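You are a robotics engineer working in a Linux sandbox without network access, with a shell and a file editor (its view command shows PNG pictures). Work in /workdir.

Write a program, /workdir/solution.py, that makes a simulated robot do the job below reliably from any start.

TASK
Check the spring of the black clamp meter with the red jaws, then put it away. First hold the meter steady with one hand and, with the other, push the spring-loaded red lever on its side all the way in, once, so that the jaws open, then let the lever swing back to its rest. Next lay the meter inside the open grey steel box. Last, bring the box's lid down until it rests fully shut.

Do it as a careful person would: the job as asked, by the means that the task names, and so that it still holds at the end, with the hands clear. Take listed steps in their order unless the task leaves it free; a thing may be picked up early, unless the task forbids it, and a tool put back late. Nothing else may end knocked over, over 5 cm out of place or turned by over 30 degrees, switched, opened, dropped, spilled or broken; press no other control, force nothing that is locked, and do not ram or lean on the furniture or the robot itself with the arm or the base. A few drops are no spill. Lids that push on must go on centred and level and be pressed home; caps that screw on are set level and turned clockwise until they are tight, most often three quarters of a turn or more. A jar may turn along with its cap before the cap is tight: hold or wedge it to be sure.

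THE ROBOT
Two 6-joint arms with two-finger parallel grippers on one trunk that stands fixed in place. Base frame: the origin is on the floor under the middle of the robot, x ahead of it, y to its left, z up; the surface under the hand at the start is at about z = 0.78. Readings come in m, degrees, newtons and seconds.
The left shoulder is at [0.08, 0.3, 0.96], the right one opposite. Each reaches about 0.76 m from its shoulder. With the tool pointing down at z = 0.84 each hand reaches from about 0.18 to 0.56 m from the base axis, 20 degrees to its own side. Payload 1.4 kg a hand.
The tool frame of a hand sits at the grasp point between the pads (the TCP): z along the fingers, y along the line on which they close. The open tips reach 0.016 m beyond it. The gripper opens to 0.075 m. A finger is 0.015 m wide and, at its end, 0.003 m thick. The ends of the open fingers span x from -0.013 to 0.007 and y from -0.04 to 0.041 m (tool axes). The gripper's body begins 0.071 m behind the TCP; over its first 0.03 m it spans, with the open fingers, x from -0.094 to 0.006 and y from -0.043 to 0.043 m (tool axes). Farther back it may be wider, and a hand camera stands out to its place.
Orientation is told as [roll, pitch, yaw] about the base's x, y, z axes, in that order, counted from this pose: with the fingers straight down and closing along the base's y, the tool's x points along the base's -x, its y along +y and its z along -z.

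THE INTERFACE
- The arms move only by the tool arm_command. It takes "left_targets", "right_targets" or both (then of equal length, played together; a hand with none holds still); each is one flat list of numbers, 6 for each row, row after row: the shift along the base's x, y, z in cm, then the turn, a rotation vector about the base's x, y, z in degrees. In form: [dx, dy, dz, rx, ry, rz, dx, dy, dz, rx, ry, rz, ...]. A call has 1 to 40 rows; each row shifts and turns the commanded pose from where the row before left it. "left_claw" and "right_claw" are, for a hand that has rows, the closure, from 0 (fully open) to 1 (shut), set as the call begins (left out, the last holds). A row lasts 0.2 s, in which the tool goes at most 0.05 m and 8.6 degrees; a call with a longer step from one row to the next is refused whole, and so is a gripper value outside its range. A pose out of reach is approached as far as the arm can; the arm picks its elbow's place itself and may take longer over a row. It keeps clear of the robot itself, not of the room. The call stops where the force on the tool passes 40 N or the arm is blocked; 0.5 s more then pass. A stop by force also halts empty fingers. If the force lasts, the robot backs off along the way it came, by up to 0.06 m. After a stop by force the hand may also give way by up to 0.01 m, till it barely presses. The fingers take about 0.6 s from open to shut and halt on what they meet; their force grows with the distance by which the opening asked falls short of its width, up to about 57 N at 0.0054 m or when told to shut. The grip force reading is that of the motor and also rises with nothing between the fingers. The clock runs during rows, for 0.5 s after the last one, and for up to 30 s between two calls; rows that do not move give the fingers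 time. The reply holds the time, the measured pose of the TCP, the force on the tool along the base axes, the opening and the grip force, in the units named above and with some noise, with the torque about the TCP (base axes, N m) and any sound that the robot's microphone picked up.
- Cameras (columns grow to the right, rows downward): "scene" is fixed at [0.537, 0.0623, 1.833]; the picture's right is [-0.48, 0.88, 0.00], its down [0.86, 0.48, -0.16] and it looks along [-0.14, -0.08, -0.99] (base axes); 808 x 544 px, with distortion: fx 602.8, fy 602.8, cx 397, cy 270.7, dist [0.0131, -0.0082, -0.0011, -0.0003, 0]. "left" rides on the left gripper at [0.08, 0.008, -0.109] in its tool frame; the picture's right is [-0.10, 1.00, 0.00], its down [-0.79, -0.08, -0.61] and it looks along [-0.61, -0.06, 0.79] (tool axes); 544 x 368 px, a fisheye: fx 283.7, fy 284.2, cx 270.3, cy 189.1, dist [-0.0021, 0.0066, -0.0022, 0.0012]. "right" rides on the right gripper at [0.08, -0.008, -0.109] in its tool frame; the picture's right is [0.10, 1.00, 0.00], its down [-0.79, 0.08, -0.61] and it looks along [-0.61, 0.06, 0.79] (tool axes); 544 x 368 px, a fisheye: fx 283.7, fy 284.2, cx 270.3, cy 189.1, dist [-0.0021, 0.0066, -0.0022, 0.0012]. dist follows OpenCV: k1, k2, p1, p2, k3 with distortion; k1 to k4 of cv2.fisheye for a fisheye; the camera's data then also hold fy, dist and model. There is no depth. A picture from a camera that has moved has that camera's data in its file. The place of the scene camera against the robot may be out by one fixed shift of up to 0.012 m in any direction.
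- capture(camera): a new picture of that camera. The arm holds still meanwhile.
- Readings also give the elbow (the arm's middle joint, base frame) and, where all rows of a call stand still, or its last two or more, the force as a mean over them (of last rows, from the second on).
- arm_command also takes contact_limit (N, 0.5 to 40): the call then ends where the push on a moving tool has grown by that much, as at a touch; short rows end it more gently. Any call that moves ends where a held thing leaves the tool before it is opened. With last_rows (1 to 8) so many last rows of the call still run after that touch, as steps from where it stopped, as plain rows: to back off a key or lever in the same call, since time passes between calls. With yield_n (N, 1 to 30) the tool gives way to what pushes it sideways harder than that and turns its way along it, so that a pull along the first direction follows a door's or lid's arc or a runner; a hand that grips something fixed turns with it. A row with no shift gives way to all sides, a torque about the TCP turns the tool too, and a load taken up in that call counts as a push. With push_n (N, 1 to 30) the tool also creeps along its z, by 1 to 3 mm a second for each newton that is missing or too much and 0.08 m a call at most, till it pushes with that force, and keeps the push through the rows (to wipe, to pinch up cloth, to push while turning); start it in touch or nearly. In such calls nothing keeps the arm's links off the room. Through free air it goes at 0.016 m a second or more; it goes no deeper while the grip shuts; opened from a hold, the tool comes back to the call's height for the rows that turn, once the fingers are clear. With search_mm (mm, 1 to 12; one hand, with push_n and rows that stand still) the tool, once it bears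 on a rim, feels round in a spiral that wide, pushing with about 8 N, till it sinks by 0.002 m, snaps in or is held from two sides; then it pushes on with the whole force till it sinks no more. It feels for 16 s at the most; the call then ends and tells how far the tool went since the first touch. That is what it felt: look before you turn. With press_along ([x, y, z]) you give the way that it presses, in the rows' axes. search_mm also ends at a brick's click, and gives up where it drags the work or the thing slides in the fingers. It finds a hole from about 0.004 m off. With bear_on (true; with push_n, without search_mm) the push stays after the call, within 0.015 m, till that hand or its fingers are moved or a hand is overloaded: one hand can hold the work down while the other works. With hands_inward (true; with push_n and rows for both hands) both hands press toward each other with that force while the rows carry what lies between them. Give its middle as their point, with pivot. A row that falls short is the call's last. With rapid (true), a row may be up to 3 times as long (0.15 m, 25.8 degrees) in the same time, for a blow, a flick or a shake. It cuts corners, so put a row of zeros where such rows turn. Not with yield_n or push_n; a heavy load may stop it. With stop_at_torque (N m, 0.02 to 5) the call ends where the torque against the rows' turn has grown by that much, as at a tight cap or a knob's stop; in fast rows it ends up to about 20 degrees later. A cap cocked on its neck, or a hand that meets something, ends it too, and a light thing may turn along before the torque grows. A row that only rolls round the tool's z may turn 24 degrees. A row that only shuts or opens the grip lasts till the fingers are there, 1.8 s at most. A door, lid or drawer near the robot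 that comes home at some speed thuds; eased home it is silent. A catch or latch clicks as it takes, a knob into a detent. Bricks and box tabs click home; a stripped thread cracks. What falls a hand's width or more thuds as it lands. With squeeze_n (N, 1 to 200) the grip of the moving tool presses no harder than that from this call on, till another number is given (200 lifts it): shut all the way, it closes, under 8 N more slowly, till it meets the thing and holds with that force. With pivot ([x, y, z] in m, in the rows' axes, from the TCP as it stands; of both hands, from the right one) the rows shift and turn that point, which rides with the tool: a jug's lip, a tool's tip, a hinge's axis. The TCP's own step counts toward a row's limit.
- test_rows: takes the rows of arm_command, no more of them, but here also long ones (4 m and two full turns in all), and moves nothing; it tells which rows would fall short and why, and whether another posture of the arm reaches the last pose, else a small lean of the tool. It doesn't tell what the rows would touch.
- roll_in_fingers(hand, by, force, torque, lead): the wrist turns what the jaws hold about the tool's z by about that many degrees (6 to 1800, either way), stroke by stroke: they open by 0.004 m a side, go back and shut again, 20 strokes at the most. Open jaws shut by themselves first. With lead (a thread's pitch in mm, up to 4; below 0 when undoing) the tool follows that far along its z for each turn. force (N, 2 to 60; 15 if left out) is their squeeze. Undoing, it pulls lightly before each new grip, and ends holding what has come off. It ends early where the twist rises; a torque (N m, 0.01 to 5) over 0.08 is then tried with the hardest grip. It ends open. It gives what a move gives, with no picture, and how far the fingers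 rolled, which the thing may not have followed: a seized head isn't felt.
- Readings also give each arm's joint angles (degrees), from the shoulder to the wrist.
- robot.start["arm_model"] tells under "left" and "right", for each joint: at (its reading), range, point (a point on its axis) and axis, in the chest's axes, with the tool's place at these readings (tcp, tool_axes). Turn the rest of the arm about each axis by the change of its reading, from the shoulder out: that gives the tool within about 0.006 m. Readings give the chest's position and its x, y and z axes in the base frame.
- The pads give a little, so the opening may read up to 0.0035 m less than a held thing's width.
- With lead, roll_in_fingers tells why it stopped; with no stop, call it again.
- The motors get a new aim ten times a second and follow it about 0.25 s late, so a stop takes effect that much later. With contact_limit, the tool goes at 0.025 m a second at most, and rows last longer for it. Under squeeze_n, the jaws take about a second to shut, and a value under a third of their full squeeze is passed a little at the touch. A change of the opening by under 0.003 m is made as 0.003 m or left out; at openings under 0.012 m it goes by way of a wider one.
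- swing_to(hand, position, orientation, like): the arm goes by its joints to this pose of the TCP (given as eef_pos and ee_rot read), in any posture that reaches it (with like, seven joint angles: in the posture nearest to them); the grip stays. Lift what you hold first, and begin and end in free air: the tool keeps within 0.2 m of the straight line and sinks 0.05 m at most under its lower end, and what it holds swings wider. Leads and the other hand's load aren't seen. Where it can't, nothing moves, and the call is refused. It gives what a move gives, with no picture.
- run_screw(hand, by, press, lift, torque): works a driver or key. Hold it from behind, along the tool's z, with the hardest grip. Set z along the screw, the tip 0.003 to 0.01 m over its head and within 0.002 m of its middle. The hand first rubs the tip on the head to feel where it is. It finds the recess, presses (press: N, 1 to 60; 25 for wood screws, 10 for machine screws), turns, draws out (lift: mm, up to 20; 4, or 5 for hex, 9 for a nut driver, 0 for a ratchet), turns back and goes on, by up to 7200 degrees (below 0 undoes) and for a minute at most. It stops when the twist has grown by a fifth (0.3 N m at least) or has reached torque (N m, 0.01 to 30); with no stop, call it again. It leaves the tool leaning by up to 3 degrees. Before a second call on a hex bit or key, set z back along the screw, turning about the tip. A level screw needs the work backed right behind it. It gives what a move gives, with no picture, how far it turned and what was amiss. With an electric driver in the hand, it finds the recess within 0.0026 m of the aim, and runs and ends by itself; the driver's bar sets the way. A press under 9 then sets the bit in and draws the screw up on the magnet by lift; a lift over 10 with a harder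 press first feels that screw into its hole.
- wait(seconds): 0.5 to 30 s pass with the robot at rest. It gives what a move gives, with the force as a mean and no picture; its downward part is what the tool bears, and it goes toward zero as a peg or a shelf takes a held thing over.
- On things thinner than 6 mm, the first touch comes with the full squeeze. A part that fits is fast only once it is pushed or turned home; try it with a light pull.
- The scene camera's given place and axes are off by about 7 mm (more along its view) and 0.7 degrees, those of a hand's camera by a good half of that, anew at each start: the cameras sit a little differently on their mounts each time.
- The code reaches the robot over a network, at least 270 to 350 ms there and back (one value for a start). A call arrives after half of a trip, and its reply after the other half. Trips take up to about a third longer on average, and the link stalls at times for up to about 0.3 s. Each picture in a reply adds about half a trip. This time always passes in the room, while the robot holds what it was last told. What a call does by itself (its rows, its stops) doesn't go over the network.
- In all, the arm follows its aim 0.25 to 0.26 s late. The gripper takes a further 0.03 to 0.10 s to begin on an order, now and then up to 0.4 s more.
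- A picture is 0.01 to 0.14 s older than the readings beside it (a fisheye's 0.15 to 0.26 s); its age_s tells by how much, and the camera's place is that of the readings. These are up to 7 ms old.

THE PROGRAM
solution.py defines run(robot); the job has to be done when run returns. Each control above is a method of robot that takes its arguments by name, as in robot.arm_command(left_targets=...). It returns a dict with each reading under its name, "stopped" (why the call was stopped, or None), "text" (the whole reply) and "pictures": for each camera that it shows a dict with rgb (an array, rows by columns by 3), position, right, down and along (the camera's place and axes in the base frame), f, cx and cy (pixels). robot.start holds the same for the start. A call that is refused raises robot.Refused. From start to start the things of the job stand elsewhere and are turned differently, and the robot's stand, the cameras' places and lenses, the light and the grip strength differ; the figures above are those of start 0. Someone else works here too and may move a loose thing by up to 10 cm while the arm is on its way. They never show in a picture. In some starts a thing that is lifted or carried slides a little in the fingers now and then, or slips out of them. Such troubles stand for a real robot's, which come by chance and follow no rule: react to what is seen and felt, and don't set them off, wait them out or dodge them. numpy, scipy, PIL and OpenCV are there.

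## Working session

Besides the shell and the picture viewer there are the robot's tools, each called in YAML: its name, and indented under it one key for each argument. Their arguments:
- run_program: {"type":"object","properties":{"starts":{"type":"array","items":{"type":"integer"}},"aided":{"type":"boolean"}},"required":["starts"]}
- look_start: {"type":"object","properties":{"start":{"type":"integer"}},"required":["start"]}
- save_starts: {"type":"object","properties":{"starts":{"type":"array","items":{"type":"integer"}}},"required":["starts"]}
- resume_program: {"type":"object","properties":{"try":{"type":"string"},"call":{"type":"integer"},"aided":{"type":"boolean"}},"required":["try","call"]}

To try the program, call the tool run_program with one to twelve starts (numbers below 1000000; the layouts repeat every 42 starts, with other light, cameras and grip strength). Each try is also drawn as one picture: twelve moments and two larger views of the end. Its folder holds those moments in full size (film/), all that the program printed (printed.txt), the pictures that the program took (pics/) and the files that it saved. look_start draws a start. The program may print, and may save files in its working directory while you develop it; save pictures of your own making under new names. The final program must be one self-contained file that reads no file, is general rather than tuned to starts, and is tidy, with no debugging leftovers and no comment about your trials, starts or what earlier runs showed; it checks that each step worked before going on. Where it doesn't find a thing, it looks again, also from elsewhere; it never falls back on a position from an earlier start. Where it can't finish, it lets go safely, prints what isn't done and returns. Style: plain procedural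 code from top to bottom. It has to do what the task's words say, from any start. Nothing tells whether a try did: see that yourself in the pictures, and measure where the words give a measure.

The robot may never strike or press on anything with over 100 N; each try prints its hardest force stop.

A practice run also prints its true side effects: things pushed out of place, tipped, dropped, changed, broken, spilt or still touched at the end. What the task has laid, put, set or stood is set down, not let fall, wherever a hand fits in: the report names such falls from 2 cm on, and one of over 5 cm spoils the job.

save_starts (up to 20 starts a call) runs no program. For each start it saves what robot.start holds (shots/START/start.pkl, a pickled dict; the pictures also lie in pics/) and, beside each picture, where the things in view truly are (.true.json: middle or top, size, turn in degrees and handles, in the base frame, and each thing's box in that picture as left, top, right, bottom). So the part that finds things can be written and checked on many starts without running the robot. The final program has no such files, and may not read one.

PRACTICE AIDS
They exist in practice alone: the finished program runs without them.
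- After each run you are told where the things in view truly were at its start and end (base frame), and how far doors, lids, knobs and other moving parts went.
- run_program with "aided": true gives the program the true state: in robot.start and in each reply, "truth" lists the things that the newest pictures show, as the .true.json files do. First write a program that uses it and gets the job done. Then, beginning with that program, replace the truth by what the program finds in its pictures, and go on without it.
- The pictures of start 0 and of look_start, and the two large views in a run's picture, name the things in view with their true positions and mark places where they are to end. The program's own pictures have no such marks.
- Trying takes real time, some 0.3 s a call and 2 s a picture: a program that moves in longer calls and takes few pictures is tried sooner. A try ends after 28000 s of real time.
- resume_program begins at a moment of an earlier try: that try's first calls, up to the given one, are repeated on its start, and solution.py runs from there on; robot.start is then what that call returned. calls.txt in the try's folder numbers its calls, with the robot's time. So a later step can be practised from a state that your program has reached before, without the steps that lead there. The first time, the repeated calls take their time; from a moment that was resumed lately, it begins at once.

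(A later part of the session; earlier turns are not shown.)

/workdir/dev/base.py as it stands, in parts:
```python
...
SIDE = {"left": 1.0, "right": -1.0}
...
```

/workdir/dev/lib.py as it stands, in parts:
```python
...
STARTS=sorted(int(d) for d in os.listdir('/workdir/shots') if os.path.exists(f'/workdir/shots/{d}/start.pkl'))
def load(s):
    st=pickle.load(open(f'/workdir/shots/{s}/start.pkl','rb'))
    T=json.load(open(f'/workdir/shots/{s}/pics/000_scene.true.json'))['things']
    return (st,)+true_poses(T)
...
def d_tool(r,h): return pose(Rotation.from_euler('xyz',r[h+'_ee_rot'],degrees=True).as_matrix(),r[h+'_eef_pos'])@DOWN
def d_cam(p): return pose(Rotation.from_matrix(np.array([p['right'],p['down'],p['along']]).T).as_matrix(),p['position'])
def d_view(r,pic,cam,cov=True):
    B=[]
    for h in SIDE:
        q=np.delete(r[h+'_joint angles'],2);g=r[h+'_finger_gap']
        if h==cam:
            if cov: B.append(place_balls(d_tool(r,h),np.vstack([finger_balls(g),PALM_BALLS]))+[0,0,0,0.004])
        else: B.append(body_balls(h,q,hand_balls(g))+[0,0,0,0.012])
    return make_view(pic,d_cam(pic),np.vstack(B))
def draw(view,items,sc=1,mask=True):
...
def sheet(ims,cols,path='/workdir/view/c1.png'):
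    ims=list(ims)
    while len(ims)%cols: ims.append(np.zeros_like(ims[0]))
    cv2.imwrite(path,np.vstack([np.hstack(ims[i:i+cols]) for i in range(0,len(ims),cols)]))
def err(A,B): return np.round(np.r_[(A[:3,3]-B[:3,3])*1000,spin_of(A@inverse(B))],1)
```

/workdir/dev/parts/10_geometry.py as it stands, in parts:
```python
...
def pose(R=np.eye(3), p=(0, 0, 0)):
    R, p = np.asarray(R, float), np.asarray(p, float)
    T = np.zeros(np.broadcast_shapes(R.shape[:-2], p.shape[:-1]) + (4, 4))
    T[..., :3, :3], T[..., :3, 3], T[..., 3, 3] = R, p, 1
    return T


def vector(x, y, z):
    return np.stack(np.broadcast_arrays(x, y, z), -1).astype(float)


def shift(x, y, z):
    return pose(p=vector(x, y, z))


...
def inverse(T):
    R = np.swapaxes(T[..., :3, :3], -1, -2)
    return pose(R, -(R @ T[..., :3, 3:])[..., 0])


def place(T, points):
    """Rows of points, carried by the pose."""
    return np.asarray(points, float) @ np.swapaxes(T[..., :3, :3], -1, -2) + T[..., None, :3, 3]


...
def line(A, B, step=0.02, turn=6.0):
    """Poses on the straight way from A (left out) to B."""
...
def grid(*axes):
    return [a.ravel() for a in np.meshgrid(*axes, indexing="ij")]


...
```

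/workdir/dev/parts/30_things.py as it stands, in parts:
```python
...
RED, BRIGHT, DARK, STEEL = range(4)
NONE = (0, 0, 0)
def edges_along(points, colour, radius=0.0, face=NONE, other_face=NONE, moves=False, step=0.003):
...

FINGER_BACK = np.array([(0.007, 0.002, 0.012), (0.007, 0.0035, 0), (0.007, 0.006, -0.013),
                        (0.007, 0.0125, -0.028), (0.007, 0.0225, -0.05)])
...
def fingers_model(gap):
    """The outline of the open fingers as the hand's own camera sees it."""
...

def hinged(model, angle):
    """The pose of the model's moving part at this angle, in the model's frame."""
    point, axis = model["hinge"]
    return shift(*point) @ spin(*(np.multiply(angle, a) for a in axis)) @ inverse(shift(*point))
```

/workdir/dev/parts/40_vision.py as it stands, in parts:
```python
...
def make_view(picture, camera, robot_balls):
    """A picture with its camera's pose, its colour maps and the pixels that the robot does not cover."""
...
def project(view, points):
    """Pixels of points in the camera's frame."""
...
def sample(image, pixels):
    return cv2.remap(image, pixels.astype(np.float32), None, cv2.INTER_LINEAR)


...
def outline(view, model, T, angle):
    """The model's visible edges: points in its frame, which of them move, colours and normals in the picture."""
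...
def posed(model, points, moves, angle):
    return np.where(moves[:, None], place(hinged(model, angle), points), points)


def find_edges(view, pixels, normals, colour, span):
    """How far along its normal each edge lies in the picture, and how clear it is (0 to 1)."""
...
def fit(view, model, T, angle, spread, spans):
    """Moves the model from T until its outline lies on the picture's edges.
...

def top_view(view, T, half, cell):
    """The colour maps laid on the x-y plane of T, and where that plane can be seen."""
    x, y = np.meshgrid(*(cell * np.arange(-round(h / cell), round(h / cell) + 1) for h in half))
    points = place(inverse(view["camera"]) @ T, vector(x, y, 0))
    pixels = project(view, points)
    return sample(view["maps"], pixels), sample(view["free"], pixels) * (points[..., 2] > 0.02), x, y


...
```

View /workdir/view/c1.png

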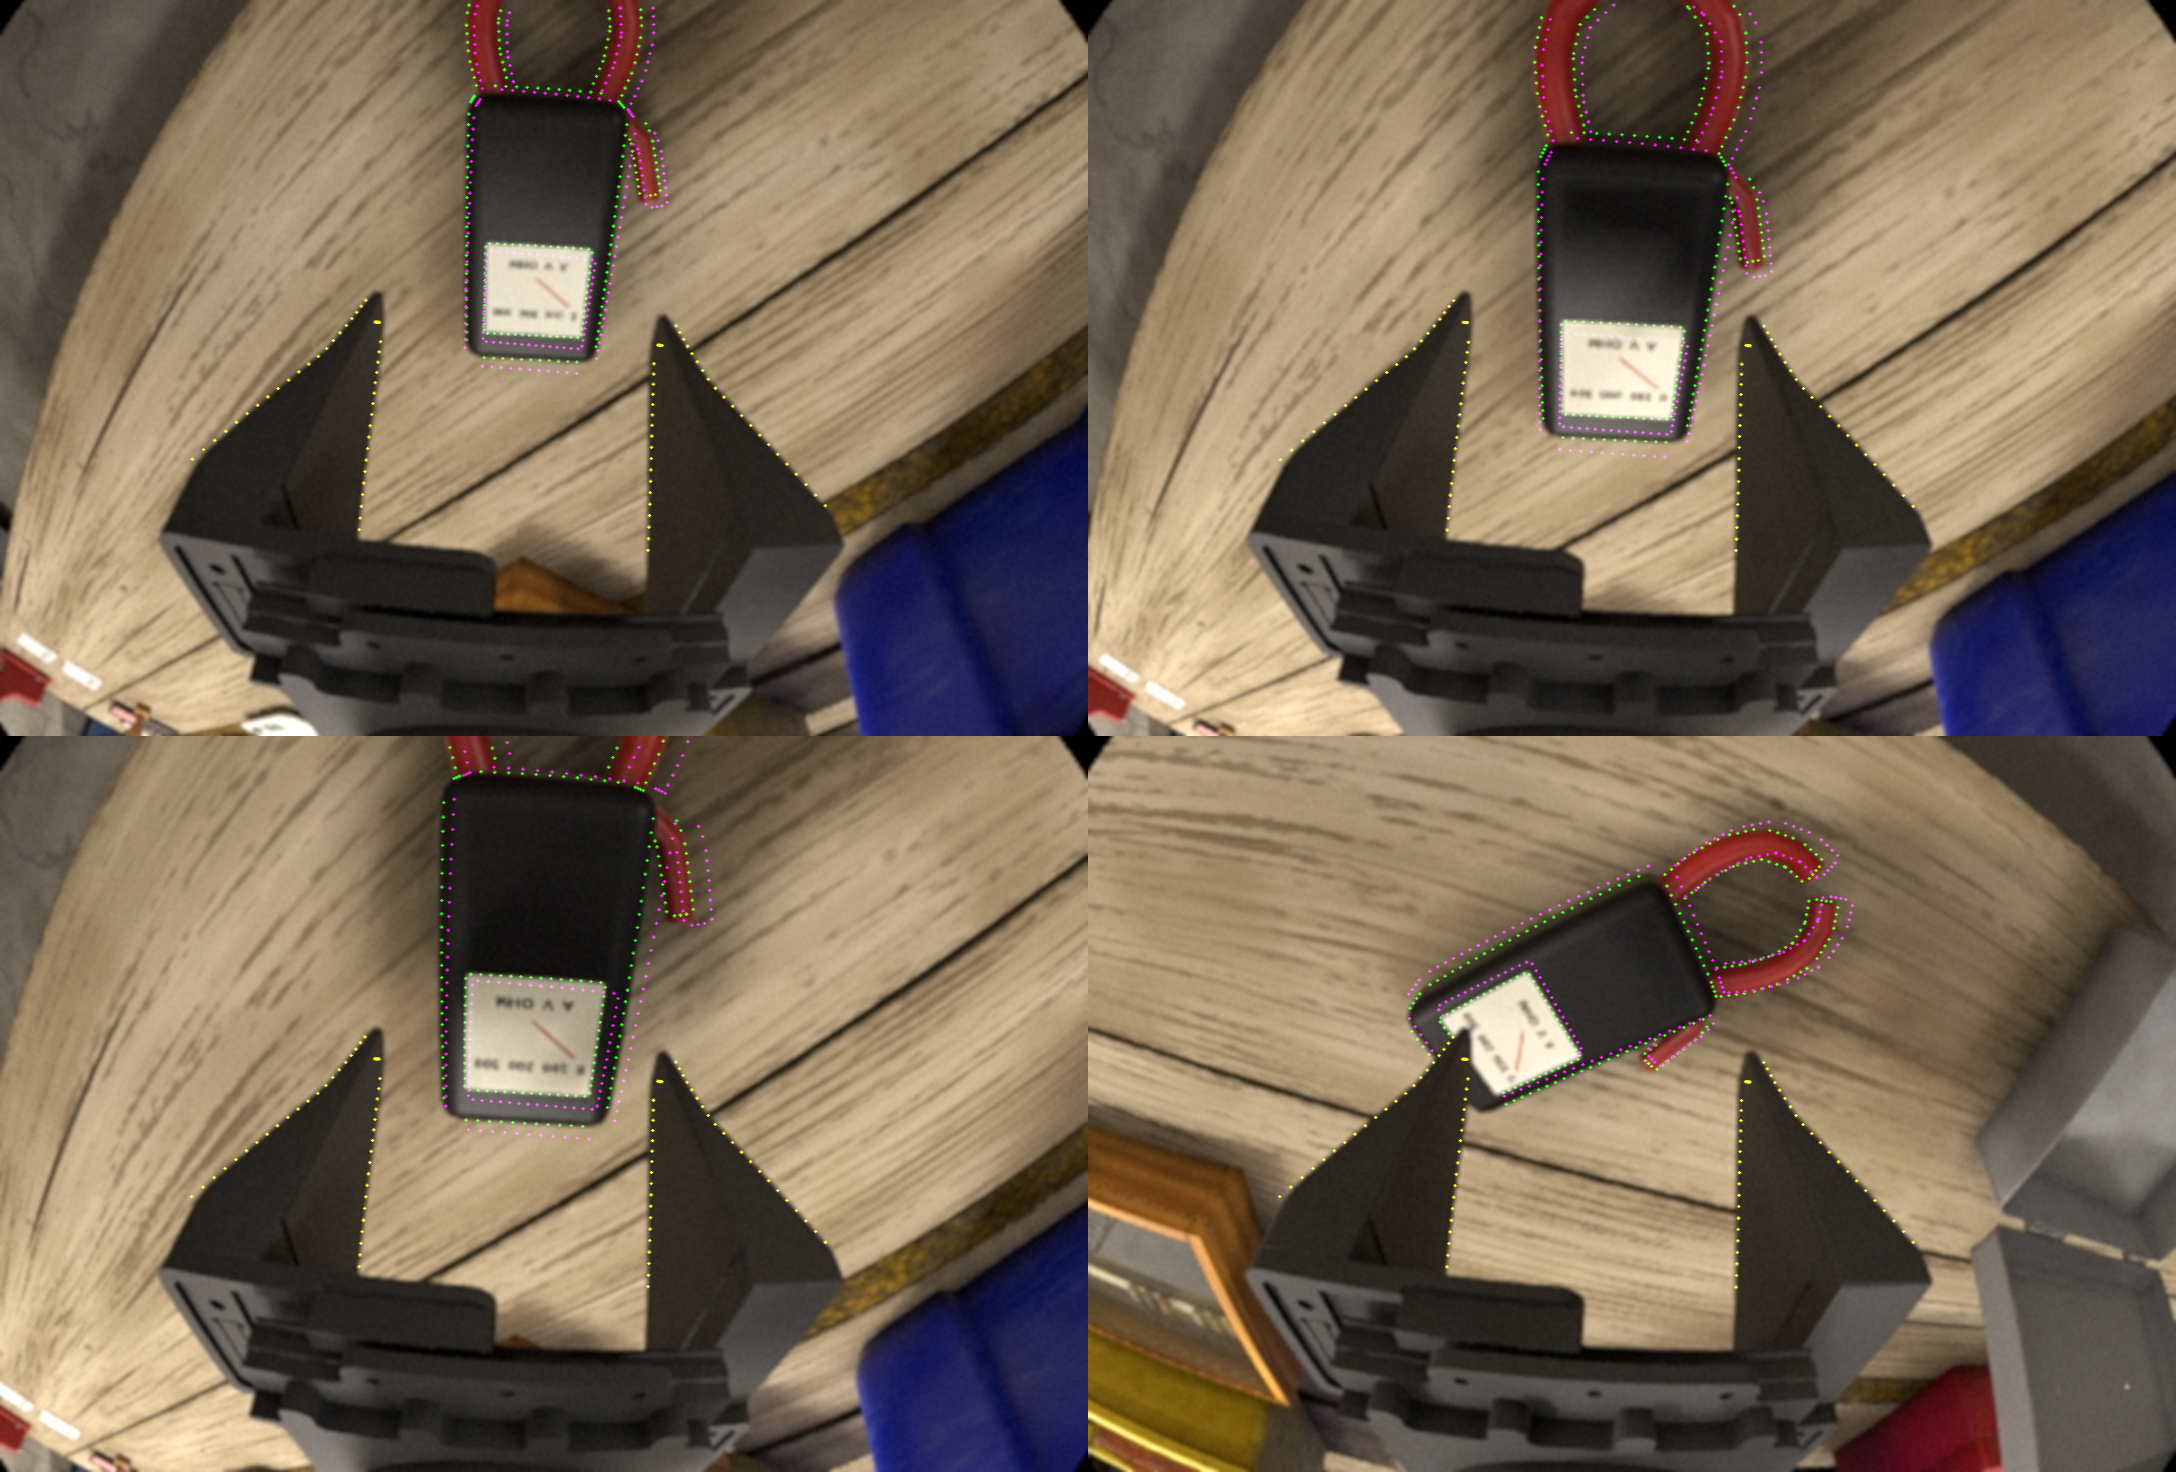

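```bash
cd /workdir/dev; cat > t9.py <<'E'
from lib import *
res=[];X=[]
ims=[]
for s in STARTS:
    st,M,B=load(s)
    for h in SIDE:
        v=d_view(st,st['pictures'][h],h,False);tool=d_tool(st,h)
        m=fingers_model(st[h+'_finger_gap'])
        g=fit(v,m,tool,0,np.array([.004,.004,.004,.4,.4,.4,0.1]),(20,14,9,6,4,3,2,2))
        e=err(inverse(tool)@g['pose'],np.eye(4));X.append(e)
        p,mv,c,n=outline(v,m,g['pose'],0)
        px=project(v,place(inverse(v['camera'])@g['pose'],p))
        off,cl=find_edges(v,px,n,c,3)
        print(s,h,g['match'].mean().round(2),len(p),e)
        if len(p)==88: res.append(np.where(cl>0.5,off,np.nan));P=p
        ims.append(draw(v,[(m,g['pose'],0,(0,255,255))],1,False)[110:330,60:480])
X=np.array(X);print(np.median(X[0::2],0),np.median(X[1::2],0),X.std(0))
res=np.array(res)
for p,a,b,c in zip(P,np.nanmedian(res,0),np.nanstd(res,0),np.isfinite(res).mean(0)): print(p,'%.2f %.2f %.2f'%(a,b,c))
sheet(ims[:30],5)
E
python t9.py
```

```text
0 left 0.79 75 [ 3.   1.8 -3.8 -0.   0.   0. ]
0 right 0.46 76 [-0.5 -3.4 -1.4 -0.  -0.   0. ]
2 left 0.87 85 [-3.7 -1.5  0.5 -0.   0.   0. ]
2 right 0.6 77 [ 1.4 -1.5 -4.6 -0.  -0.   0. ]
3 left 0.87 88 [ 3.8 -1.9 -6.6 -0.   0.   0. ]
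3 right 0.78 88 [-1.3  0.7 -1.3 -0.   0.1  0. ]
4 left 0.52 77 [ 5.   4.1  1.8  0.  -0.  -0. ]
4 right 0.65 88 [-2.8  2.5  3.5  0.   0.  -0. ]
5 left 0.72 83 [ 2.1 -3.9 -1.2  0.   0.   0. ]
5 right 0.84 44 [-0.7  1.2 -0.2 -0.   0.  -0. ]
6 left 0.87 79 [ 6.   2.  -4.5  0.   0.  -0. ]
6 right 0.82 75 [ 2.7 -0.5 -4.2  0.1  0.  -0. ]
7 left 0.87 82 [ 6.8 -0.9 -3.   0.1 -0.  -0. ]
7 right 0.82 82 [ 2.9 -0.  -4.3  0.   0.  -0. ]
8 left 0.86 88 [ 1.3  0.9 -0.6  0.   0.  -0. ]
8 right 0.81 83 [ 1.1  0.7 -2.7  0.   0.  -0. ]
9 left 0.82 80 [ 0.6 -0.   1.4 -0.  -0.   0. ]
9 right 0.86 44 [ 1.6 -0.2  0.8 -0.   0.   0. ]
10 left 0.73 88 [ 6.3 -1.5 -4.2  0.   0.   0. ]
10 right 0.89 88 [ 0.5 -5.3  2.2  0.   0.   0. ]
11 left 0.87 88 [ 2.4  3.   1.5  0.   0.  -0. ]
11 right 0.86 79 [ 6.4 -0.9 -3.6  0.   0.  -0. ]
12 left 0.86 88 [ 3.1 -2.1 -4.6  0.   0.   0. ]
12 right 0.88 88 [ 5.5  4.3 -2.  -0.   0.  -0. ]
13 left 0.89 75 [ 2.7 -4.4  1.4 -0.  -0.   0. ]
13 right 0.75 88 [ 2.2 -4.1 -2.  -0.   0.   0. ]
14 left 0.84 57 [-1.5 -1.7 -0.1  0.   0.   0. ]
14 right 0.76 87 [ 0.6  1.1 -1.8  0.  -0.  -0. ]
15 left 0.78 88 [-1.7 -2.1 -0.4  0.   0.  -0. ]
15 right 0.73 88 [ 1.9  2.8  0.4 -0.  -0.  -0. ]
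16 left 0.47 88 [ 2.4  1.9 -0.3  0.   0.  -0. ]
16 right 0.86 77 [-2.4 -0.3  0.9  0.   0.  -0. ]
17 left 0.27 53 [-3.1 -2.8 -1.5 -0.   0.   0. ]
17 right 0.67 72 [-0.6 -0.3 -2.6  0.   0.  -0. ]
18 left 0.86 84 [ 3.3 -0.5 -4.5  0.1  0.  -0. ]
18 right 0.89 44 [ 0.8  2.6  0.8  0.   0.  -0. ]
19 left 0.82 86 [-1.1 -4.5 -1.2 -0.   0.   0. ]
19 right 0.8 88 [-2.5 -2.4 -3.9  0.   0.   0. ]
20 left 0.93 88 [ 4.9 -0.6 -1.   0.1 -0.  -0. ]
20 right 0.85 86 [ 2.7 -2.8 -4.7  0.1  0.  -0. ]
21 left 0.87 82 [ 2.9 -0.4 -4.1  0.1  0.  -0. ]
21 right 0.81 75 [ 0.8  1.7 -4.6  0.  -0.  -0. ]
22 left 0.28 68 [ 2.4  2.4  0.9  0.  -0.  -0. ]
22 right 0.85 88 [ 1.4 -0.7 -0.8 -0.   0.   0. ]
23 left 0.67 44 [ 0.8  1.   0.2  0.   0.  -0. ]
23 right 0.73 51 [ 0.2  0.1  0.6  0.   0.  -0. ]
24 left 0.86 88 [ 1.  -0.7  0.2  0.   0.  -0. ]
24 right 0.78 73 [-3.9  3.1  0.8  0.   0.  -0. ]
25 left 0.83 81 [-0.3 -0.5 -0.8 -0.   0.   0. ]
25 right 0.72 88 [ 1.6  3.3  1.   0.   0.  -0. ]
26 left 0.87 88 [ 4.   3.9 -1.8  0.   0.  -0. ]
26 right 0.82 88 [-4.3 -1.3  0.2  0.   0.   0. ]
27 left 0.84 67 [-0.8 -3.  -0.2  0.   0.   0. ]
27 right 0.4 88 [ 1.1 -1.1  0.5 -0.   0.   0. ]
28 left 0.87 88 [ 9.1  0.4 -5.3  0.   0.   0. ]
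28 right 0.85 88 [-0.7 -1.5 -6.2  0.   0.  -0. ]
29 left 0.87 88 [-2.6  1.4 -1.7  0.1  0.  -0. ]
29 right 0.81 88 [ 7.2  0.8 -6.9  0.   0.  -0. ]
30 left 0.83 88 [ 0.5  2.   1.6  0.   0.  -0. ]
30 right 0.9 88 [-0.8 -1.6 -2.4  0.   0.   0. ]
31 left 0.77 79 [ 0.6 -4.9 -4.7 -0.   0.   0. ]
31 right 0.79 88 [-6.3 -1.   2.1  0.   0.   0. ]
32 left 0.44 88 [-4.7 -3.9 -2.5 -0.   0.   0. ]
32 right 0.85 80 [ 2.1  0.9 -3.3 -0.   0.  -0. ]
33 left 0.88 88 [ 2.8  2.8 -3.   0.   0.  -0. ]
33 right 0.68 84 [ 0.2 -0.7  2.  -0.   0.   0. ]
34 left 0.84 62 [-1.   1.4  0.2 -0.   0.  -0. ]
34 right 0.83 80 [-0.6  3.8 -0.7  0.   0.  -0. ]
35 left 0.77 85 [ 0.1 -2.   0.1  0.   0.   0. ]
35 right 0.22 77 [-2.4 -0.7 -0.5 -0.   0.   0. ]
36 left 0.85 88 [ 5.8 -0.4 -4.  -0.   0.   0. ]
36 right 0.78 88 [-4.6  2.7 -2.2  0.   0.  -0. ]
37 left 0.89 44 [ 2.  -3.5  1.8  0.   0.   0. ]
37 right 0.39 77 [-2.8 -0.6 -0.2  0.   0.  -0. ]
38 left 0.82 84 [-0.1 -0.8 -5.3  0.   0.  -0. ]
38 right 0.75 83 [ 5.7  4.1 -4.6 -0.1  0.  -0. ]
39 left 0.85 78 [ 5.  -3.1  1.3 -0.  -0.   0. ]
39 right 0.76 74 [-2.1 -2.3 -4.7  0.  -0.   0. ]
[ 2.1 -0.6 -1.   0.   0.   0. ] [ 0.5 -0.3 -1.4  0.   0.   0. ] [3.0857 2.337  2.4387 0.0311 0.0112 0.    ]
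[-0.0079 -0.0375  0.0139] 0.10 0.73 0.91
[-0.0098 -0.0375  0.0118] 0.05 0.74 0.91
[-0.0116 -0.0375  0.0096] 0.11 0.75 0.94
[-0.0135 -0.0375  0.0075] 0.13 0.74 0.94
[-0.0154 -0.0375  0.0054] 0.19 0.71 0.94
[-0.0172 -0.0375  0.0032] 0.26 0.68 0.94
[-0.0191 -0.0375  0.0011] 0.16 0.63 0.94
[-0.0209 -0.0375 -0.0012] 0.03 0.62 0.94
[-0.0227 -0.0375 -0.0037] 0.03 0.61 0.91
[-0.0245 -0.0375 -0.0061] -0.09 0.59 0.94
[-0.0264 -0.0375 -0.0086] -0.20 0.59 0.94
[-0.0282 -0.0375 -0.011 ] -0.25 0.54 0.91
[-0.03   -0.0375 -0.0135] -0.48 0.52 0.91
[-0.0318 -0.0375 -0.016 ] -0.60 0.55 0.91
[-0.0336 -0.0375 -0.0184] -0.65 0.58 0.88
[-0.0355 -0.0375 -0.0209] -0.78 0.59 0.91
[-0.0373 -0.0375 -0.0233] -0.92 0.54 0.94
[-0.0391 -0.0375 -0.0258] -1.09 0.63 0.97
[0.007  0.0397 0.0105] -0.23 0.69 0.94
[0.007  0.0401 0.0075] -0.12 0.40 0.91
[0.007  0.0404 0.0045] 0.12 0.39 0.91
[0.007  0.0408 0.0015] 0.33 0.39 0.91
[ 0.007   0.0413 -0.0016] 0.47 0.40 0.94
[ 0.007   0.0419 -0.0049] 0.46 0.44 0.94
[ 0.007   0.0426 -0.0081] 0.34 0.35 0.84
[ 0.007   0.0432 -0.0114] 0.34 0.32 0.88
[ 0.007   0.0441 -0.0145] 0.37 0.28 0.91
[ 0.007   0.0454 -0.0175] 0.22 0.34 0.91
[ 0.007   0.0467 -0.0205] 0.22 0.25 0.94
[ 0.007   0.0481 -0.0235] 0.10 0.29 0.94
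[ 0.007   0.0494 -0.0265] 0.07 0.46 0.91
[ 0.007   0.0506 -0.0294] -0.07 0.36 0.91
[ 0.007   0.0519 -0.0321] -0.06 0.39 0.88
[ 0.007   0.0531 -0.0349] -0.36 0.43 0.91
[ 0.007   0.0544 -0.0376] -0.36 0.71 0.88
[ 0.007   0.0556 -0.0404] -0.72 0.44 0.91
[ 0.007   0.0569 -0.0431] -0.73 0.68 0.94
[ 0.007   0.0581 -0.0459] -0.95 0.61 0.94
[ 0.007   0.0594 -0.0486] -1.55 0.64 0.97
[-0.003   0.0379  0.016 ] 0.44 0.53 0.06
[-0.003   0.0382  0.016 ] 1.03 0.00 0.03
[-0.003   0.0386  0.016 ] nan nan 0.00
[-0.003   0.0389  0.016 ] nan nan 0.00
[-0.003   0.0392  0.016 ] nan nan 0.00
[ 0.007  -0.0397  0.0105] -0.22 0.38 0.88
[ 0.007  -0.0401  0.0075] -0.03 0.38 0.91
[ 0.007  -0.0404  0.0045] 0.22 0.38 0.94
[ 0.007  -0.0408  0.0015] 0.40 0.37 0.94
[ 0.007  -0.0413 -0.0016] 0.55 0.35 0.94
[ 0.007  -0.0419 -0.0049] 0.43 0.33 0.94
[ 0.007  -0.0426 -0.0081] 0.37 0.34 0.94
[ 0.007  -0.0432 -0.0114] 0.29 0.29 0.94
[ 0.007  -0.0441 -0.0145] 0.21 0.22 0.94
[ 0.007  -0.0454 -0.0175] 0.10 0.22 0.91
[ 0.007  -0.0467 -0.0205] 0.03 0.26 0.94
[ 0.007  -0.0481 -0.0235] -0.01 0.35 0.94
[ 0.007  -0.0494 -0.0265] -0.14 0.31 0.94
[ 0.007  -0.0506 -0.0294] -0.24 0.36 0.94
[ 0.007  -0.0519 -0.0321] -0.39 0.34 0.94
[ 0.007  -0.0531 -0.0349] -0.55 0.43 0.94
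[ 0.007  -0.0544 -0.0376] -0.74 0.47 0.94
[ 0.007  -0.0556 -0.0404] -0.91 0.57 0.94
[ 0.007  -0.0569 -0.0431] -1.06 0.52 0.94
[ 0.007  -0.0581 -0.0459] -1.32 0.56 0.94
[ 0.007  -0.0594 -0.0486] -1.99 0.74 0.81
[-0.003  -0.0379  0.016 ] 0.92 0.97 0.12
[-0.003  -0.0382  0.016 ] 1.50 0.76 0.12
[-0.003  -0.0386  0.016 ] 1.15 0.53 0.06
[-0.003  -0.0389  0.016 ] nan nan 0.00
[-0.003  -0.0392  0.016 ] nan nan 0.00
[-0.0079  0.0375  0.0139] 0.15 0.92 0.88
[-0.0098  0.0375  0.0118] 0.19 0.90 0.88
[-0.0116  0.0375  0.0096] 0.22 0.82 0.88
[-0.0135  0.0375  0.0075] 0.26 0.73 0.88
[-0.0154  0.0375  0.0054] 0.31 0.71 0.91
[-0.0172  0.0375  0.0032] 0.14 0.70 0.91
[-0.0191  0.0375  0.0011] 0.16 0.61 0.91
[-0.0209  0.0375 -0.0012] 0.08 0.69 0.91
[-0.0227  0.0375 -0.0037] -0.04 0.54 0.84
[-0.0245  0.0375 -0.0061] -0.06 0.58 0.91
[-0.0264  0.0375 -0.0086] -0.35 0.63 0.91
[-0.0282  0.0375 -0.011 ] -0.22 0.68 0.91
[-0.03    0.0375 -0.0135] -0.47 0.60 0.81
[-0.0318  0.0375 -0.016 ] -0.57 0.59 0.84
[-0.0336  0.0375 -0.0184] -0.81 0.58 0.88
[-0.0355  0.0375 -0.0209] -0.76 0.55 0.88
[-0.0373  0.0375 -0.0233] -0.91 0.82 0.91
[-0.0391  0.0375 -0.0258] -1.00 0.67 0.94
```

View /workdir/view/c1.png

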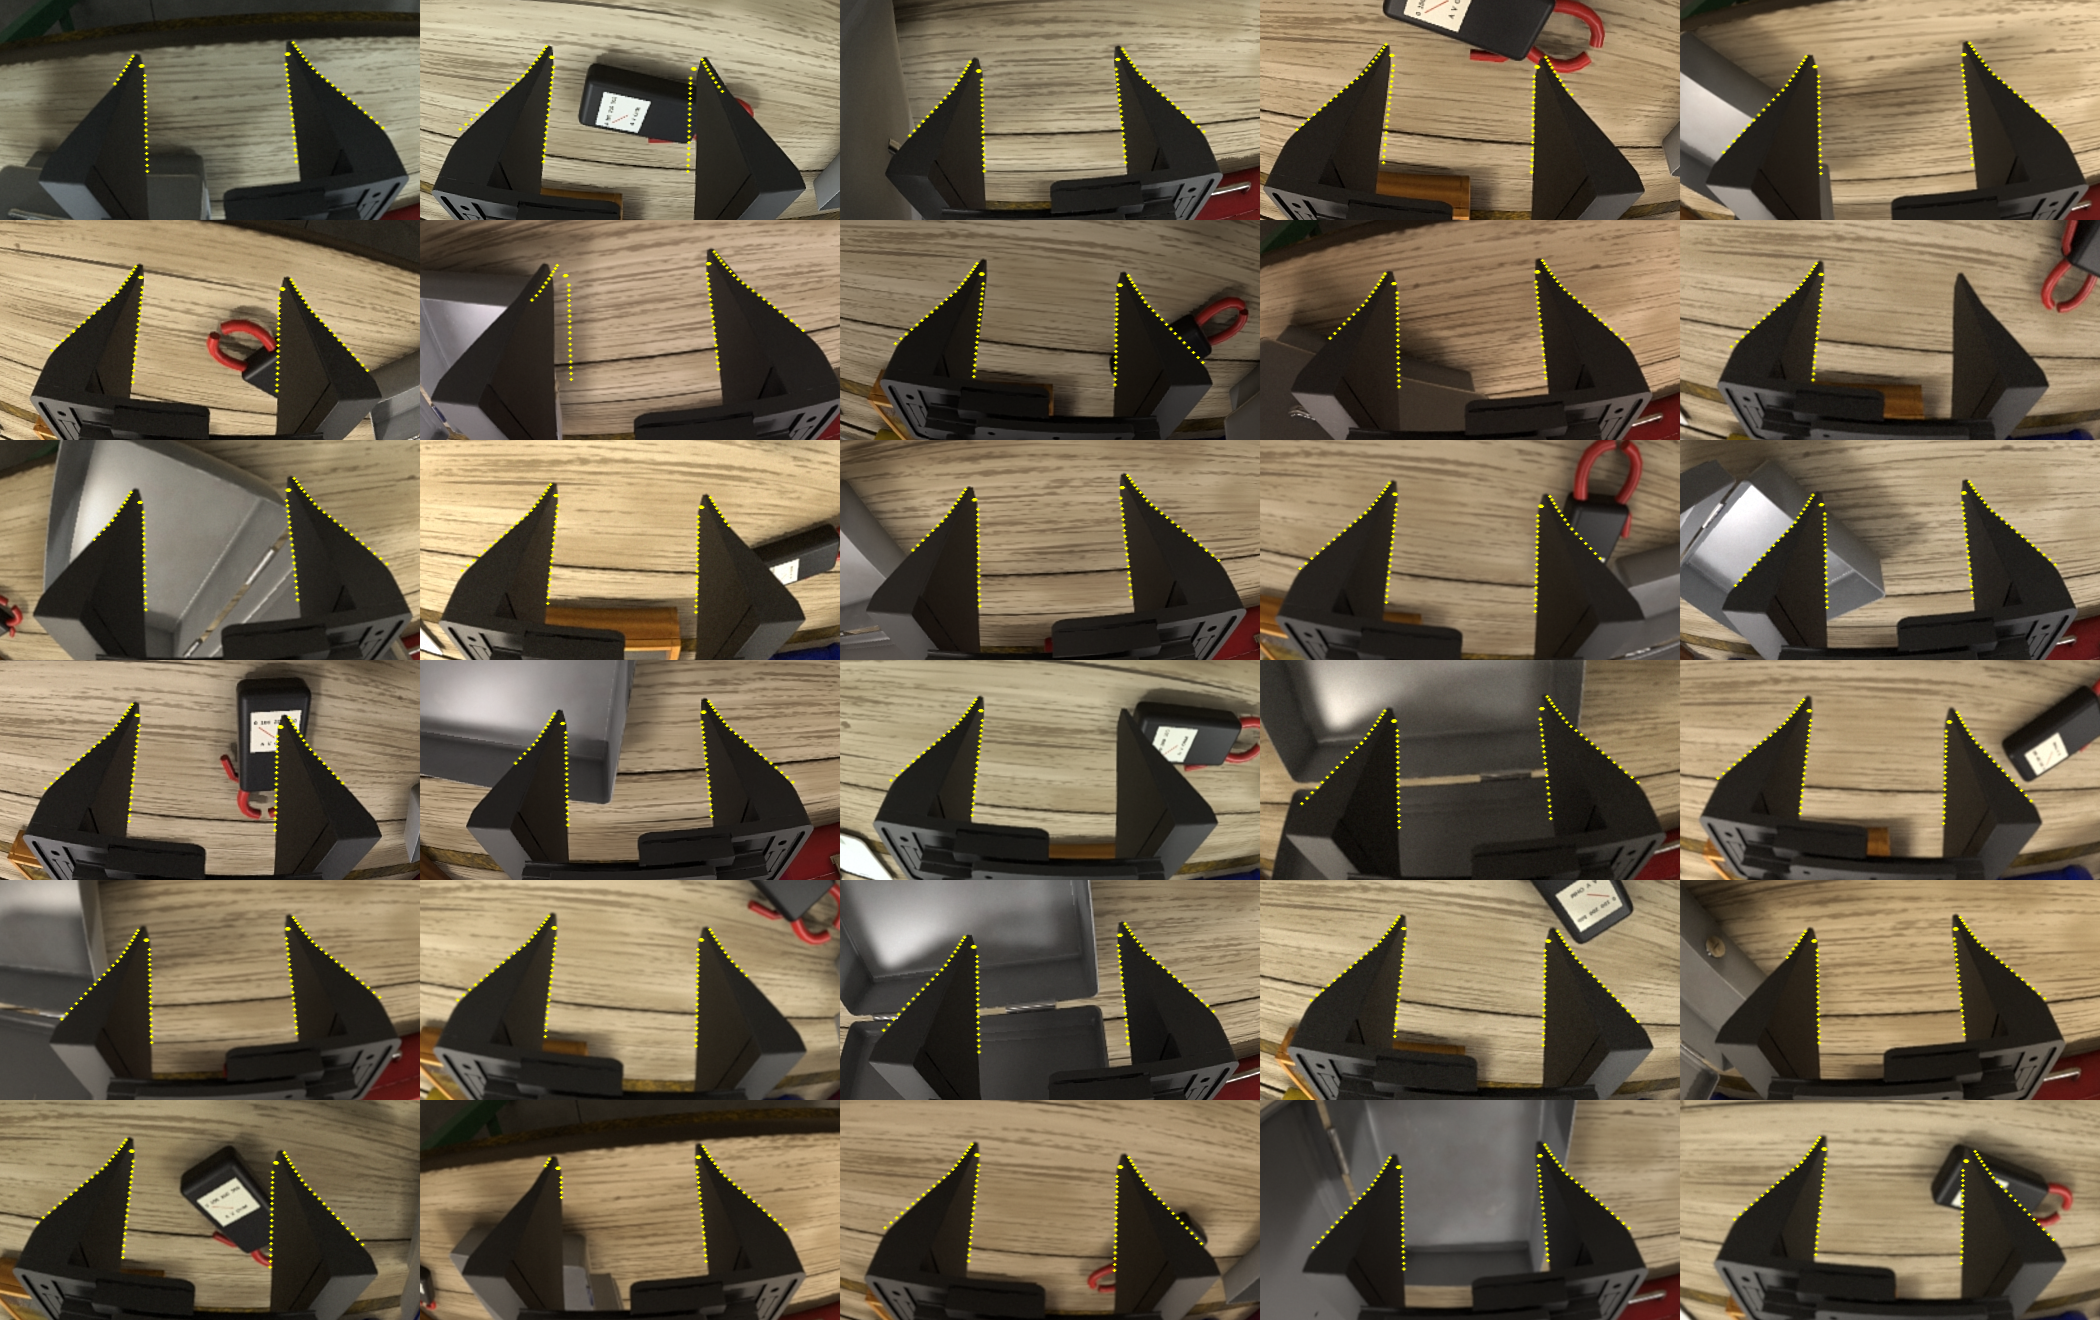

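```bash
cd /workdir/dev; python - <<'E'
import re
s=open('parts/40_vision.py').read()
new='''def contrast(view, model, T, angle, poses, span):
    """For each of many poses near T, how well the outline parts the model's colour from what lies round it."""
    points, moves, colour, normals = outline(view, model, T, angle)
    if len(points) < 12:
        return np.zeros(len(poses))
    pixels = project(view, place(inverse(view["camera"]) @ poses, posed(model, points, moves, angle)))
    maps = cv2.GaussianBlur(view["maps"], (0, 0), span / 3)
    inside, outside = (sample(maps, pixels + k * span / 2 * normals)[:, np.arange(len(points)), colour] for k in (-1, 1))
    return np.mean(np.clip(inside - outside, -0.1, 0.4) * sample(view["free"], pixels), 1)


def top_view('''
s=s.replace('def top_view(',new,1)
open('parts/40_vision.py','w').write(s)
E
cat > t9.py <<'E'
from lib import *
import sys
V=[]
for s in STARTS:
    st,M,B=load(s)
    for h in SIDE:
        V.append((s,h,make_view(st['pictures'][h],d_cam(st['pictures'][h]),np.zeros((0,4))),d_tool(st,h),st[h+'_finger_gap']))
def model(gap,back,slope,tipz):
    edges=[]
    for side in (-1,1):
        b,sl=((p+[0,gap/2,0])*[1,side,1] for p in (back,slope))
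        tip=[(0.007,side*(gap/2+k),tipz) for k in (0.0004,0.0019)]
        edges+=[edges_along(b,DARK,face=(0,side,0)),edges_along(sl,DARK,face=(0,-side,0)),edges_along(tip,DARK,face=UP,step=0.0003)]
    return {"edges":np.vstack(edges),"blocks":[],"hinge":(NONE,UP)}
back=FINGER_BACK.copy();slope=np.array([(0.005,0,0.015),(-0.007,0,0.015),(-0.02,0,0),(-0.04,0,-0.027)]);tipz=0.014
for it in range(1):
    res=[];X=[];ims=[];G=[]
    for s,h,v,tool,gap in V:
        m=model(gap,back,slope,tipz)
        C=tool@shift(*grid(*[np.linspace(-0.009,0.009,13)]*3))
        T=C[np.argmax(contrast(v,m,tool,0,C,6))]
        g=fit(v,m,T,0,np.array([.004,.004,.004,.4,.4,.4,0.1]),(5,3,2,2))
        e=err(inverse(tool)@g['pose'],np.eye(4));X.append(e);G.append(g)
        p,mv,c,n=outline(v,m,g['pose'],0)
        px=project(v,place(inverse(v['camera'])@g['pose'],p))
        off,cl=find_edges(v,px,n,c,3)
        if g['match'].mean()<0.8: print(s,h,g['match'].mean().round(2),len(p),e)
        res.append((p,np.where(cl>0.5,off,np.nan)))
        ims.append(draw(v,[(m,g['pose'],0,(0,255,255))],1,False)[110:330,60:480])
    X=np.array(X);print(np.mean(X[0::2],0),np.mean(X[1::2],0),X.std(0))
    P=np.vstack([r[0] for r in res]);O=np.concatenate([r[1] for r in res]);P[:,1]=abs(P[:,1])
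    keys=np.round(P[:,[0,2]],4)
    for k in np.unique(keys,axis=0):
        i=(keys==k).all(1);print(k,P[i,1].mean().round(4),i.sum(),'%.2f %.2f %.2f'%(np.nanmedian(O[i]),np.nanstd(O[i]),np.isfinite(O[i]).mean()))
# mean picture of the finger in the tool's frame (plane x=0.007)
acc=0
y,z=np.meshgrid(np.arange(0.025,0.075,0.0001),np.arange(0.025,-0.055,-0.0001))
for (s,h,v,tool,gap),g in zip(V,G):
    if g['match'].mean()>0.85:
        for side in (-1,1):
            acc=acc+sample(v['maps'][...,BRIGHT],project(v,place(inverse(v['camera'])@g['pose'],vector(0.007,side*y,z))))
acc=np.uint8(255*acc/acc.max())
im=cv2.cvtColor(acc,cv2.COLOR_GRAY2BGR)
for k in range(0,800,50): cv2.line(im,(0,k),(20,k),(0,255,255));cv2.putText(im,'%d'%(25-k//10),(22,k+4),0,0.4,(0,255,255))
for k in range(0,500,50): cv2.line(im,(k,0),(k,15),(0,255,255));cv2.putText(im,'%d'%(25+k//10),(k,28),0,0.4,(0,255,255))
cv2.line(im,(125,0),(125,800),(0,0,255))
cv2.imwrite('/workdir/view/c2.png',im)
E
python t9.py
```

```text
16 left 0.54 96 [ 3.8  1.3 -4.   0.   0.  -0. ]
17 left 0.3 96 [-0.4 -3.5 -6.6 -0.   0.   0. ]
17 right 0.79 96 [-0.3 -0.4 -3.9 -0.   0.   0. ]
22 left 0.37 96 [ 6.7  1.7 -8.3 -0.   0.   0. ]
25 right 0.61 96 [-0.1  2.7  7.4  0.  -0.  -0. ]
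32 left 0.5 96 [-9.5 -2.2  2.8  0.  -0.   0. ]
38 right 0.77 96 [ 6.5  3.6 -7.5  0.  -0.  -0. ]
[ 2.359  -0.7154 -3.1923  0.0179  0.      0.    ] [ 0.4308  0.1846 -2.2821 -0.0026  0.      0.    ] [3.9174 2.3009 4.6069 0.0385 0.     0.    ]
[-0.0391 -0.0258] 0.0375 156 -0.83 0.42 0.89
[-0.0373 -0.0233] 0.0375 156 -0.67 0.44 0.92
[-0.0355 -0.0209] 0.0375 156 -0.66 0.46 0.88
[-0.0336 -0.0184] 0.0375 156 -0.53 0.37 0.88
[-0.0318 -0.016 ] 0.0375 156 -0.41 0.36 0.88
[-0.03   -0.0135] 0.0375 156 -0.28 0.36 0.92
[-0.0282 -0.011 ] 0.0375 156 -0.16 0.36 0.93
[-0.0264 -0.0086] 0.0375 156 -0.08 0.32 0.93
[-0.0245 -0.0061] 0.0375 156 0.03 0.36 0.92
[-0.0227 -0.0037] 0.0375 156 0.08 0.44 0.92
[-0.0209 -0.0012] 0.0375 156 0.18 0.50 0.93
[-0.0191  0.0011] 0.0375 156 0.33 0.52 0.91
[-0.0172  0.0032] 0.0375 156 0.41 0.55 0.90
[-0.0154  0.0054] 0.0375 156 0.41 0.54 0.92
[-0.0135  0.0075] 0.0375 156 0.39 0.52 0.92
[-0.0116  0.0096] 0.0375 156 0.33 0.50 0.92
[-0.0098  0.0118] 0.0375 156 0.30 0.47 0.91
[-0.0079  0.0139] 0.0375 156 0.25 0.53 0.92
[-0.0055  0.015 ] 0.0375 156 0.76 0.51 0.91
[-0.0025  0.015 ] 0.0375 156 1.31 0.54 0.92
[0.0005 0.015 ] 0.0375 156 1.29 0.56 0.90
[0.0035 0.015 ] 0.0375 156 1.18 0.61 0.92
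[ 0.007  -0.0486] 0.0594 156 -1.48 0.85 0.94
[ 0.007  -0.0459] 0.0581 156 -0.93 0.58 0.96
[ 0.007  -0.0431] 0.0569 156 -0.62 0.62 0.97
[ 0.007  -0.0404] 0.0556 156 -0.47 0.49 0.96
[ 0.007  -0.0376] 0.0544 156 -0.27 0.46 0.94
[ 0.007  -0.0349] 0.0531 156 -0.15 0.44 0.92
[ 0.007  -0.0321] 0.0519 156 0.02 0.50 0.92
[ 0.007  -0.0294] 0.0506 156 0.11 0.44 0.92
[ 0.007  -0.0265] 0.0494 156 0.23 0.38 0.93
[ 0.007  -0.0235] 0.0481 156 0.27 0.45 0.95
[ 0.007  -0.0205] 0.0468 156 0.35 0.43 0.94
[ 0.007  -0.0175] 0.0455 156 0.41 0.38 0.92
[ 0.007  -0.0145] 0.0442 156 0.50 0.34 0.92
[ 0.007  -0.0114] 0.0432 156 0.46 0.35 0.92
[ 0.007  -0.0081] 0.0426 156 0.40 0.36 0.91
[ 0.007  -0.0049] 0.0419 156 0.50 0.32 0.90
[ 0.007  -0.0016] 0.0413 156 0.52 0.31 0.92
[0.007  0.0015] 0.0408 156 0.47 0.29 0.94
[0.007  0.0045] 0.0404 156 0.22 0.33 0.92
[0.007  0.0075] 0.0401 156 -0.02 0.39 0.94
[0.007  0.0105] 0.0397 156 -0.25 0.41 0.93
[0.007 0.014] 0.0387 780 -0.55 0.57 0.89
```

View /workdir/view/c2.png

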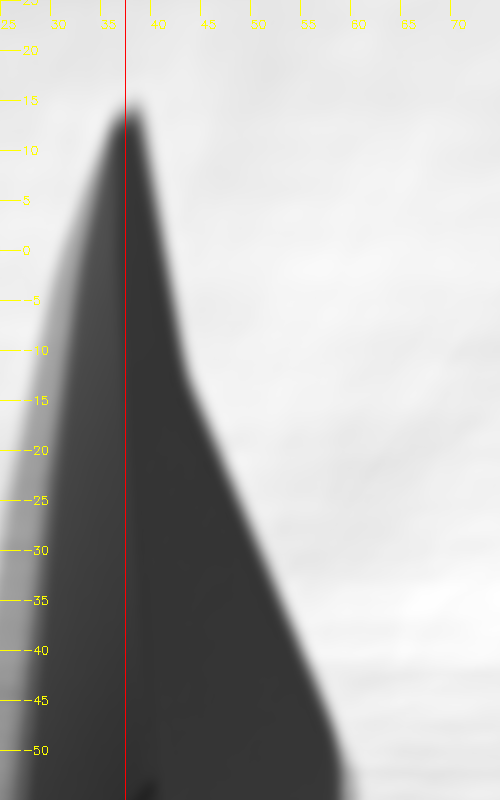

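```bash
cd /workdir/dev; python - <<'E'
s=open('parts/30_things.py').read()
a=s.index('FINGER_BACK =');b=s.index('def hinged')
s=s[:a]+'''# A finger's outer edge, inner edge and end as the hand's own camera sees them, counted from its pad.
FINGER_OUTER = np.array([(0.007, 0.0027, 0.0122), (0.007, 0.0046, 0), (0.007, 0.007, -0.013),
                         (0.007, 0.0137, -0.029), (0.007, 0.0204, -0.044)])
FINGER_INNER = np.array([(0.004, 0.0001, 0.015), (-0.007, 0.0003, 0.015), (-0.02, 0.0006, 0), (-0.04, 0.0012, -0.027)])
FINGER_END = np.array([(0.007, 0.0008, 0.0143), (0.007, 0.0023, 0.0143)])


def fingers_model(gap):
    edges = []
    for side in (-1, 1):
        outer, inner, end = ((p + [0, gap / 2, 0]) * [1, side, 1] for p in (FINGER_OUTER, FINGER_INNER, FINGER_END))
        edges += [edges_along(outer, DARK, face=(0, side, 0)), edges_along(inner, DARK, face=(0, -side, 0)),
                  edges_along(end, DARK, face=UP, step=0.0003)]
    return {"edges": np.vstack(edges), "blocks": [], "hinge": (NONE, UP)}


'''+s[b:]
open('parts/30_things.py','w').write(s)
s=open('t9.py').read()
s=s.replace("m=model(gap,back,slope,tipz)","m=fingers_model(gap)").replace("C=tool@shift(*grid(*[np.linspace(-0.009,0.009,13)]*3))","a=np.linspace(-0.009,0.009,13);C=pose(p=vector(*grid(a,a,1.6*a))@v['camera'][:3,:3].T)@tool").replace("np.array([.004,.004,.004,.4","np.array([.008,.008,.008,.4")
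s=s.replace("X=np.array(X);","X=np.array(X)[[g['match'].mean()>0.8 for g in G]];X=X[:,:3]@np.array([[-.79,0,-.61],[0,1,0],[-.61,0,.79]]).T;").replace("print(k,P[i,1].mean().round(4),i.sum(),'%.2f %.2f %.2f'%(np.nanmedian(O[i]),np.nanstd(O[i]),np.isfinite(O[i]).mean()))","print('%.2f'%np.nanmedian(O[i]),end=' ')")
open('t9.py','w').write(s)
E
python t9.py
```

```text
Traceback (most recent call last):
  File "/workdir/dev/t9.py", line 15, in <module>
    back=FINGER_BACK.copy();slope=np.array([(0.005,0,0.015),(-0.007,0,0.015),(-0.02,0,0),(-0.04,0,-0.027)]);tipz=0.014
         ^^^^^^^^^^^
NameError: name 'FINGER_BACK' is not defined. Did you mean: 'FINGER_END'?
```

```bash
cd /workdir/dev; sed -i '/^back=FINGER_BACK/d' t9.py; python t9.py
```

```text
16 left 0.56 92 [ 1.6  1.5 -0.2 -0.   0.   0. ]
17 left 0.24 92 [-2.4 -3.9 -2.7  0.  -0.  -0. ]
17 right 0.78 92 [-1.7 -0.1 -1.9 -0.1  0.   0. ]
22 left 0.39 92 [ 4.7  1.1 -3.9  0.1  0.  -0. ]
32 left 0.5 92 [-12.6  -2.1   8.    0.   -0.    0. ]
[ 0.3012 -0.1676 -0.4695] [ 0.1329 -0.3472  0.0501] [2.495  2.4197 5.5043]
0.04 0.03 0.04 0.03 0.05 0.07 0.09 0.08 0.12 0.13 0.11 0.17 0.22 0.09 0.02 -0.13 -0.20 -0.34 0.04 0.34 0.27 0.16 -0.40 -0.28 -0.15 -0.01 0.06 0.13 0.13 0.14 0.14 0.15 0.18 0.20 0.14 0.20 0.20 0.20 0.08 -0.01 -0.09 -0.49 
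```

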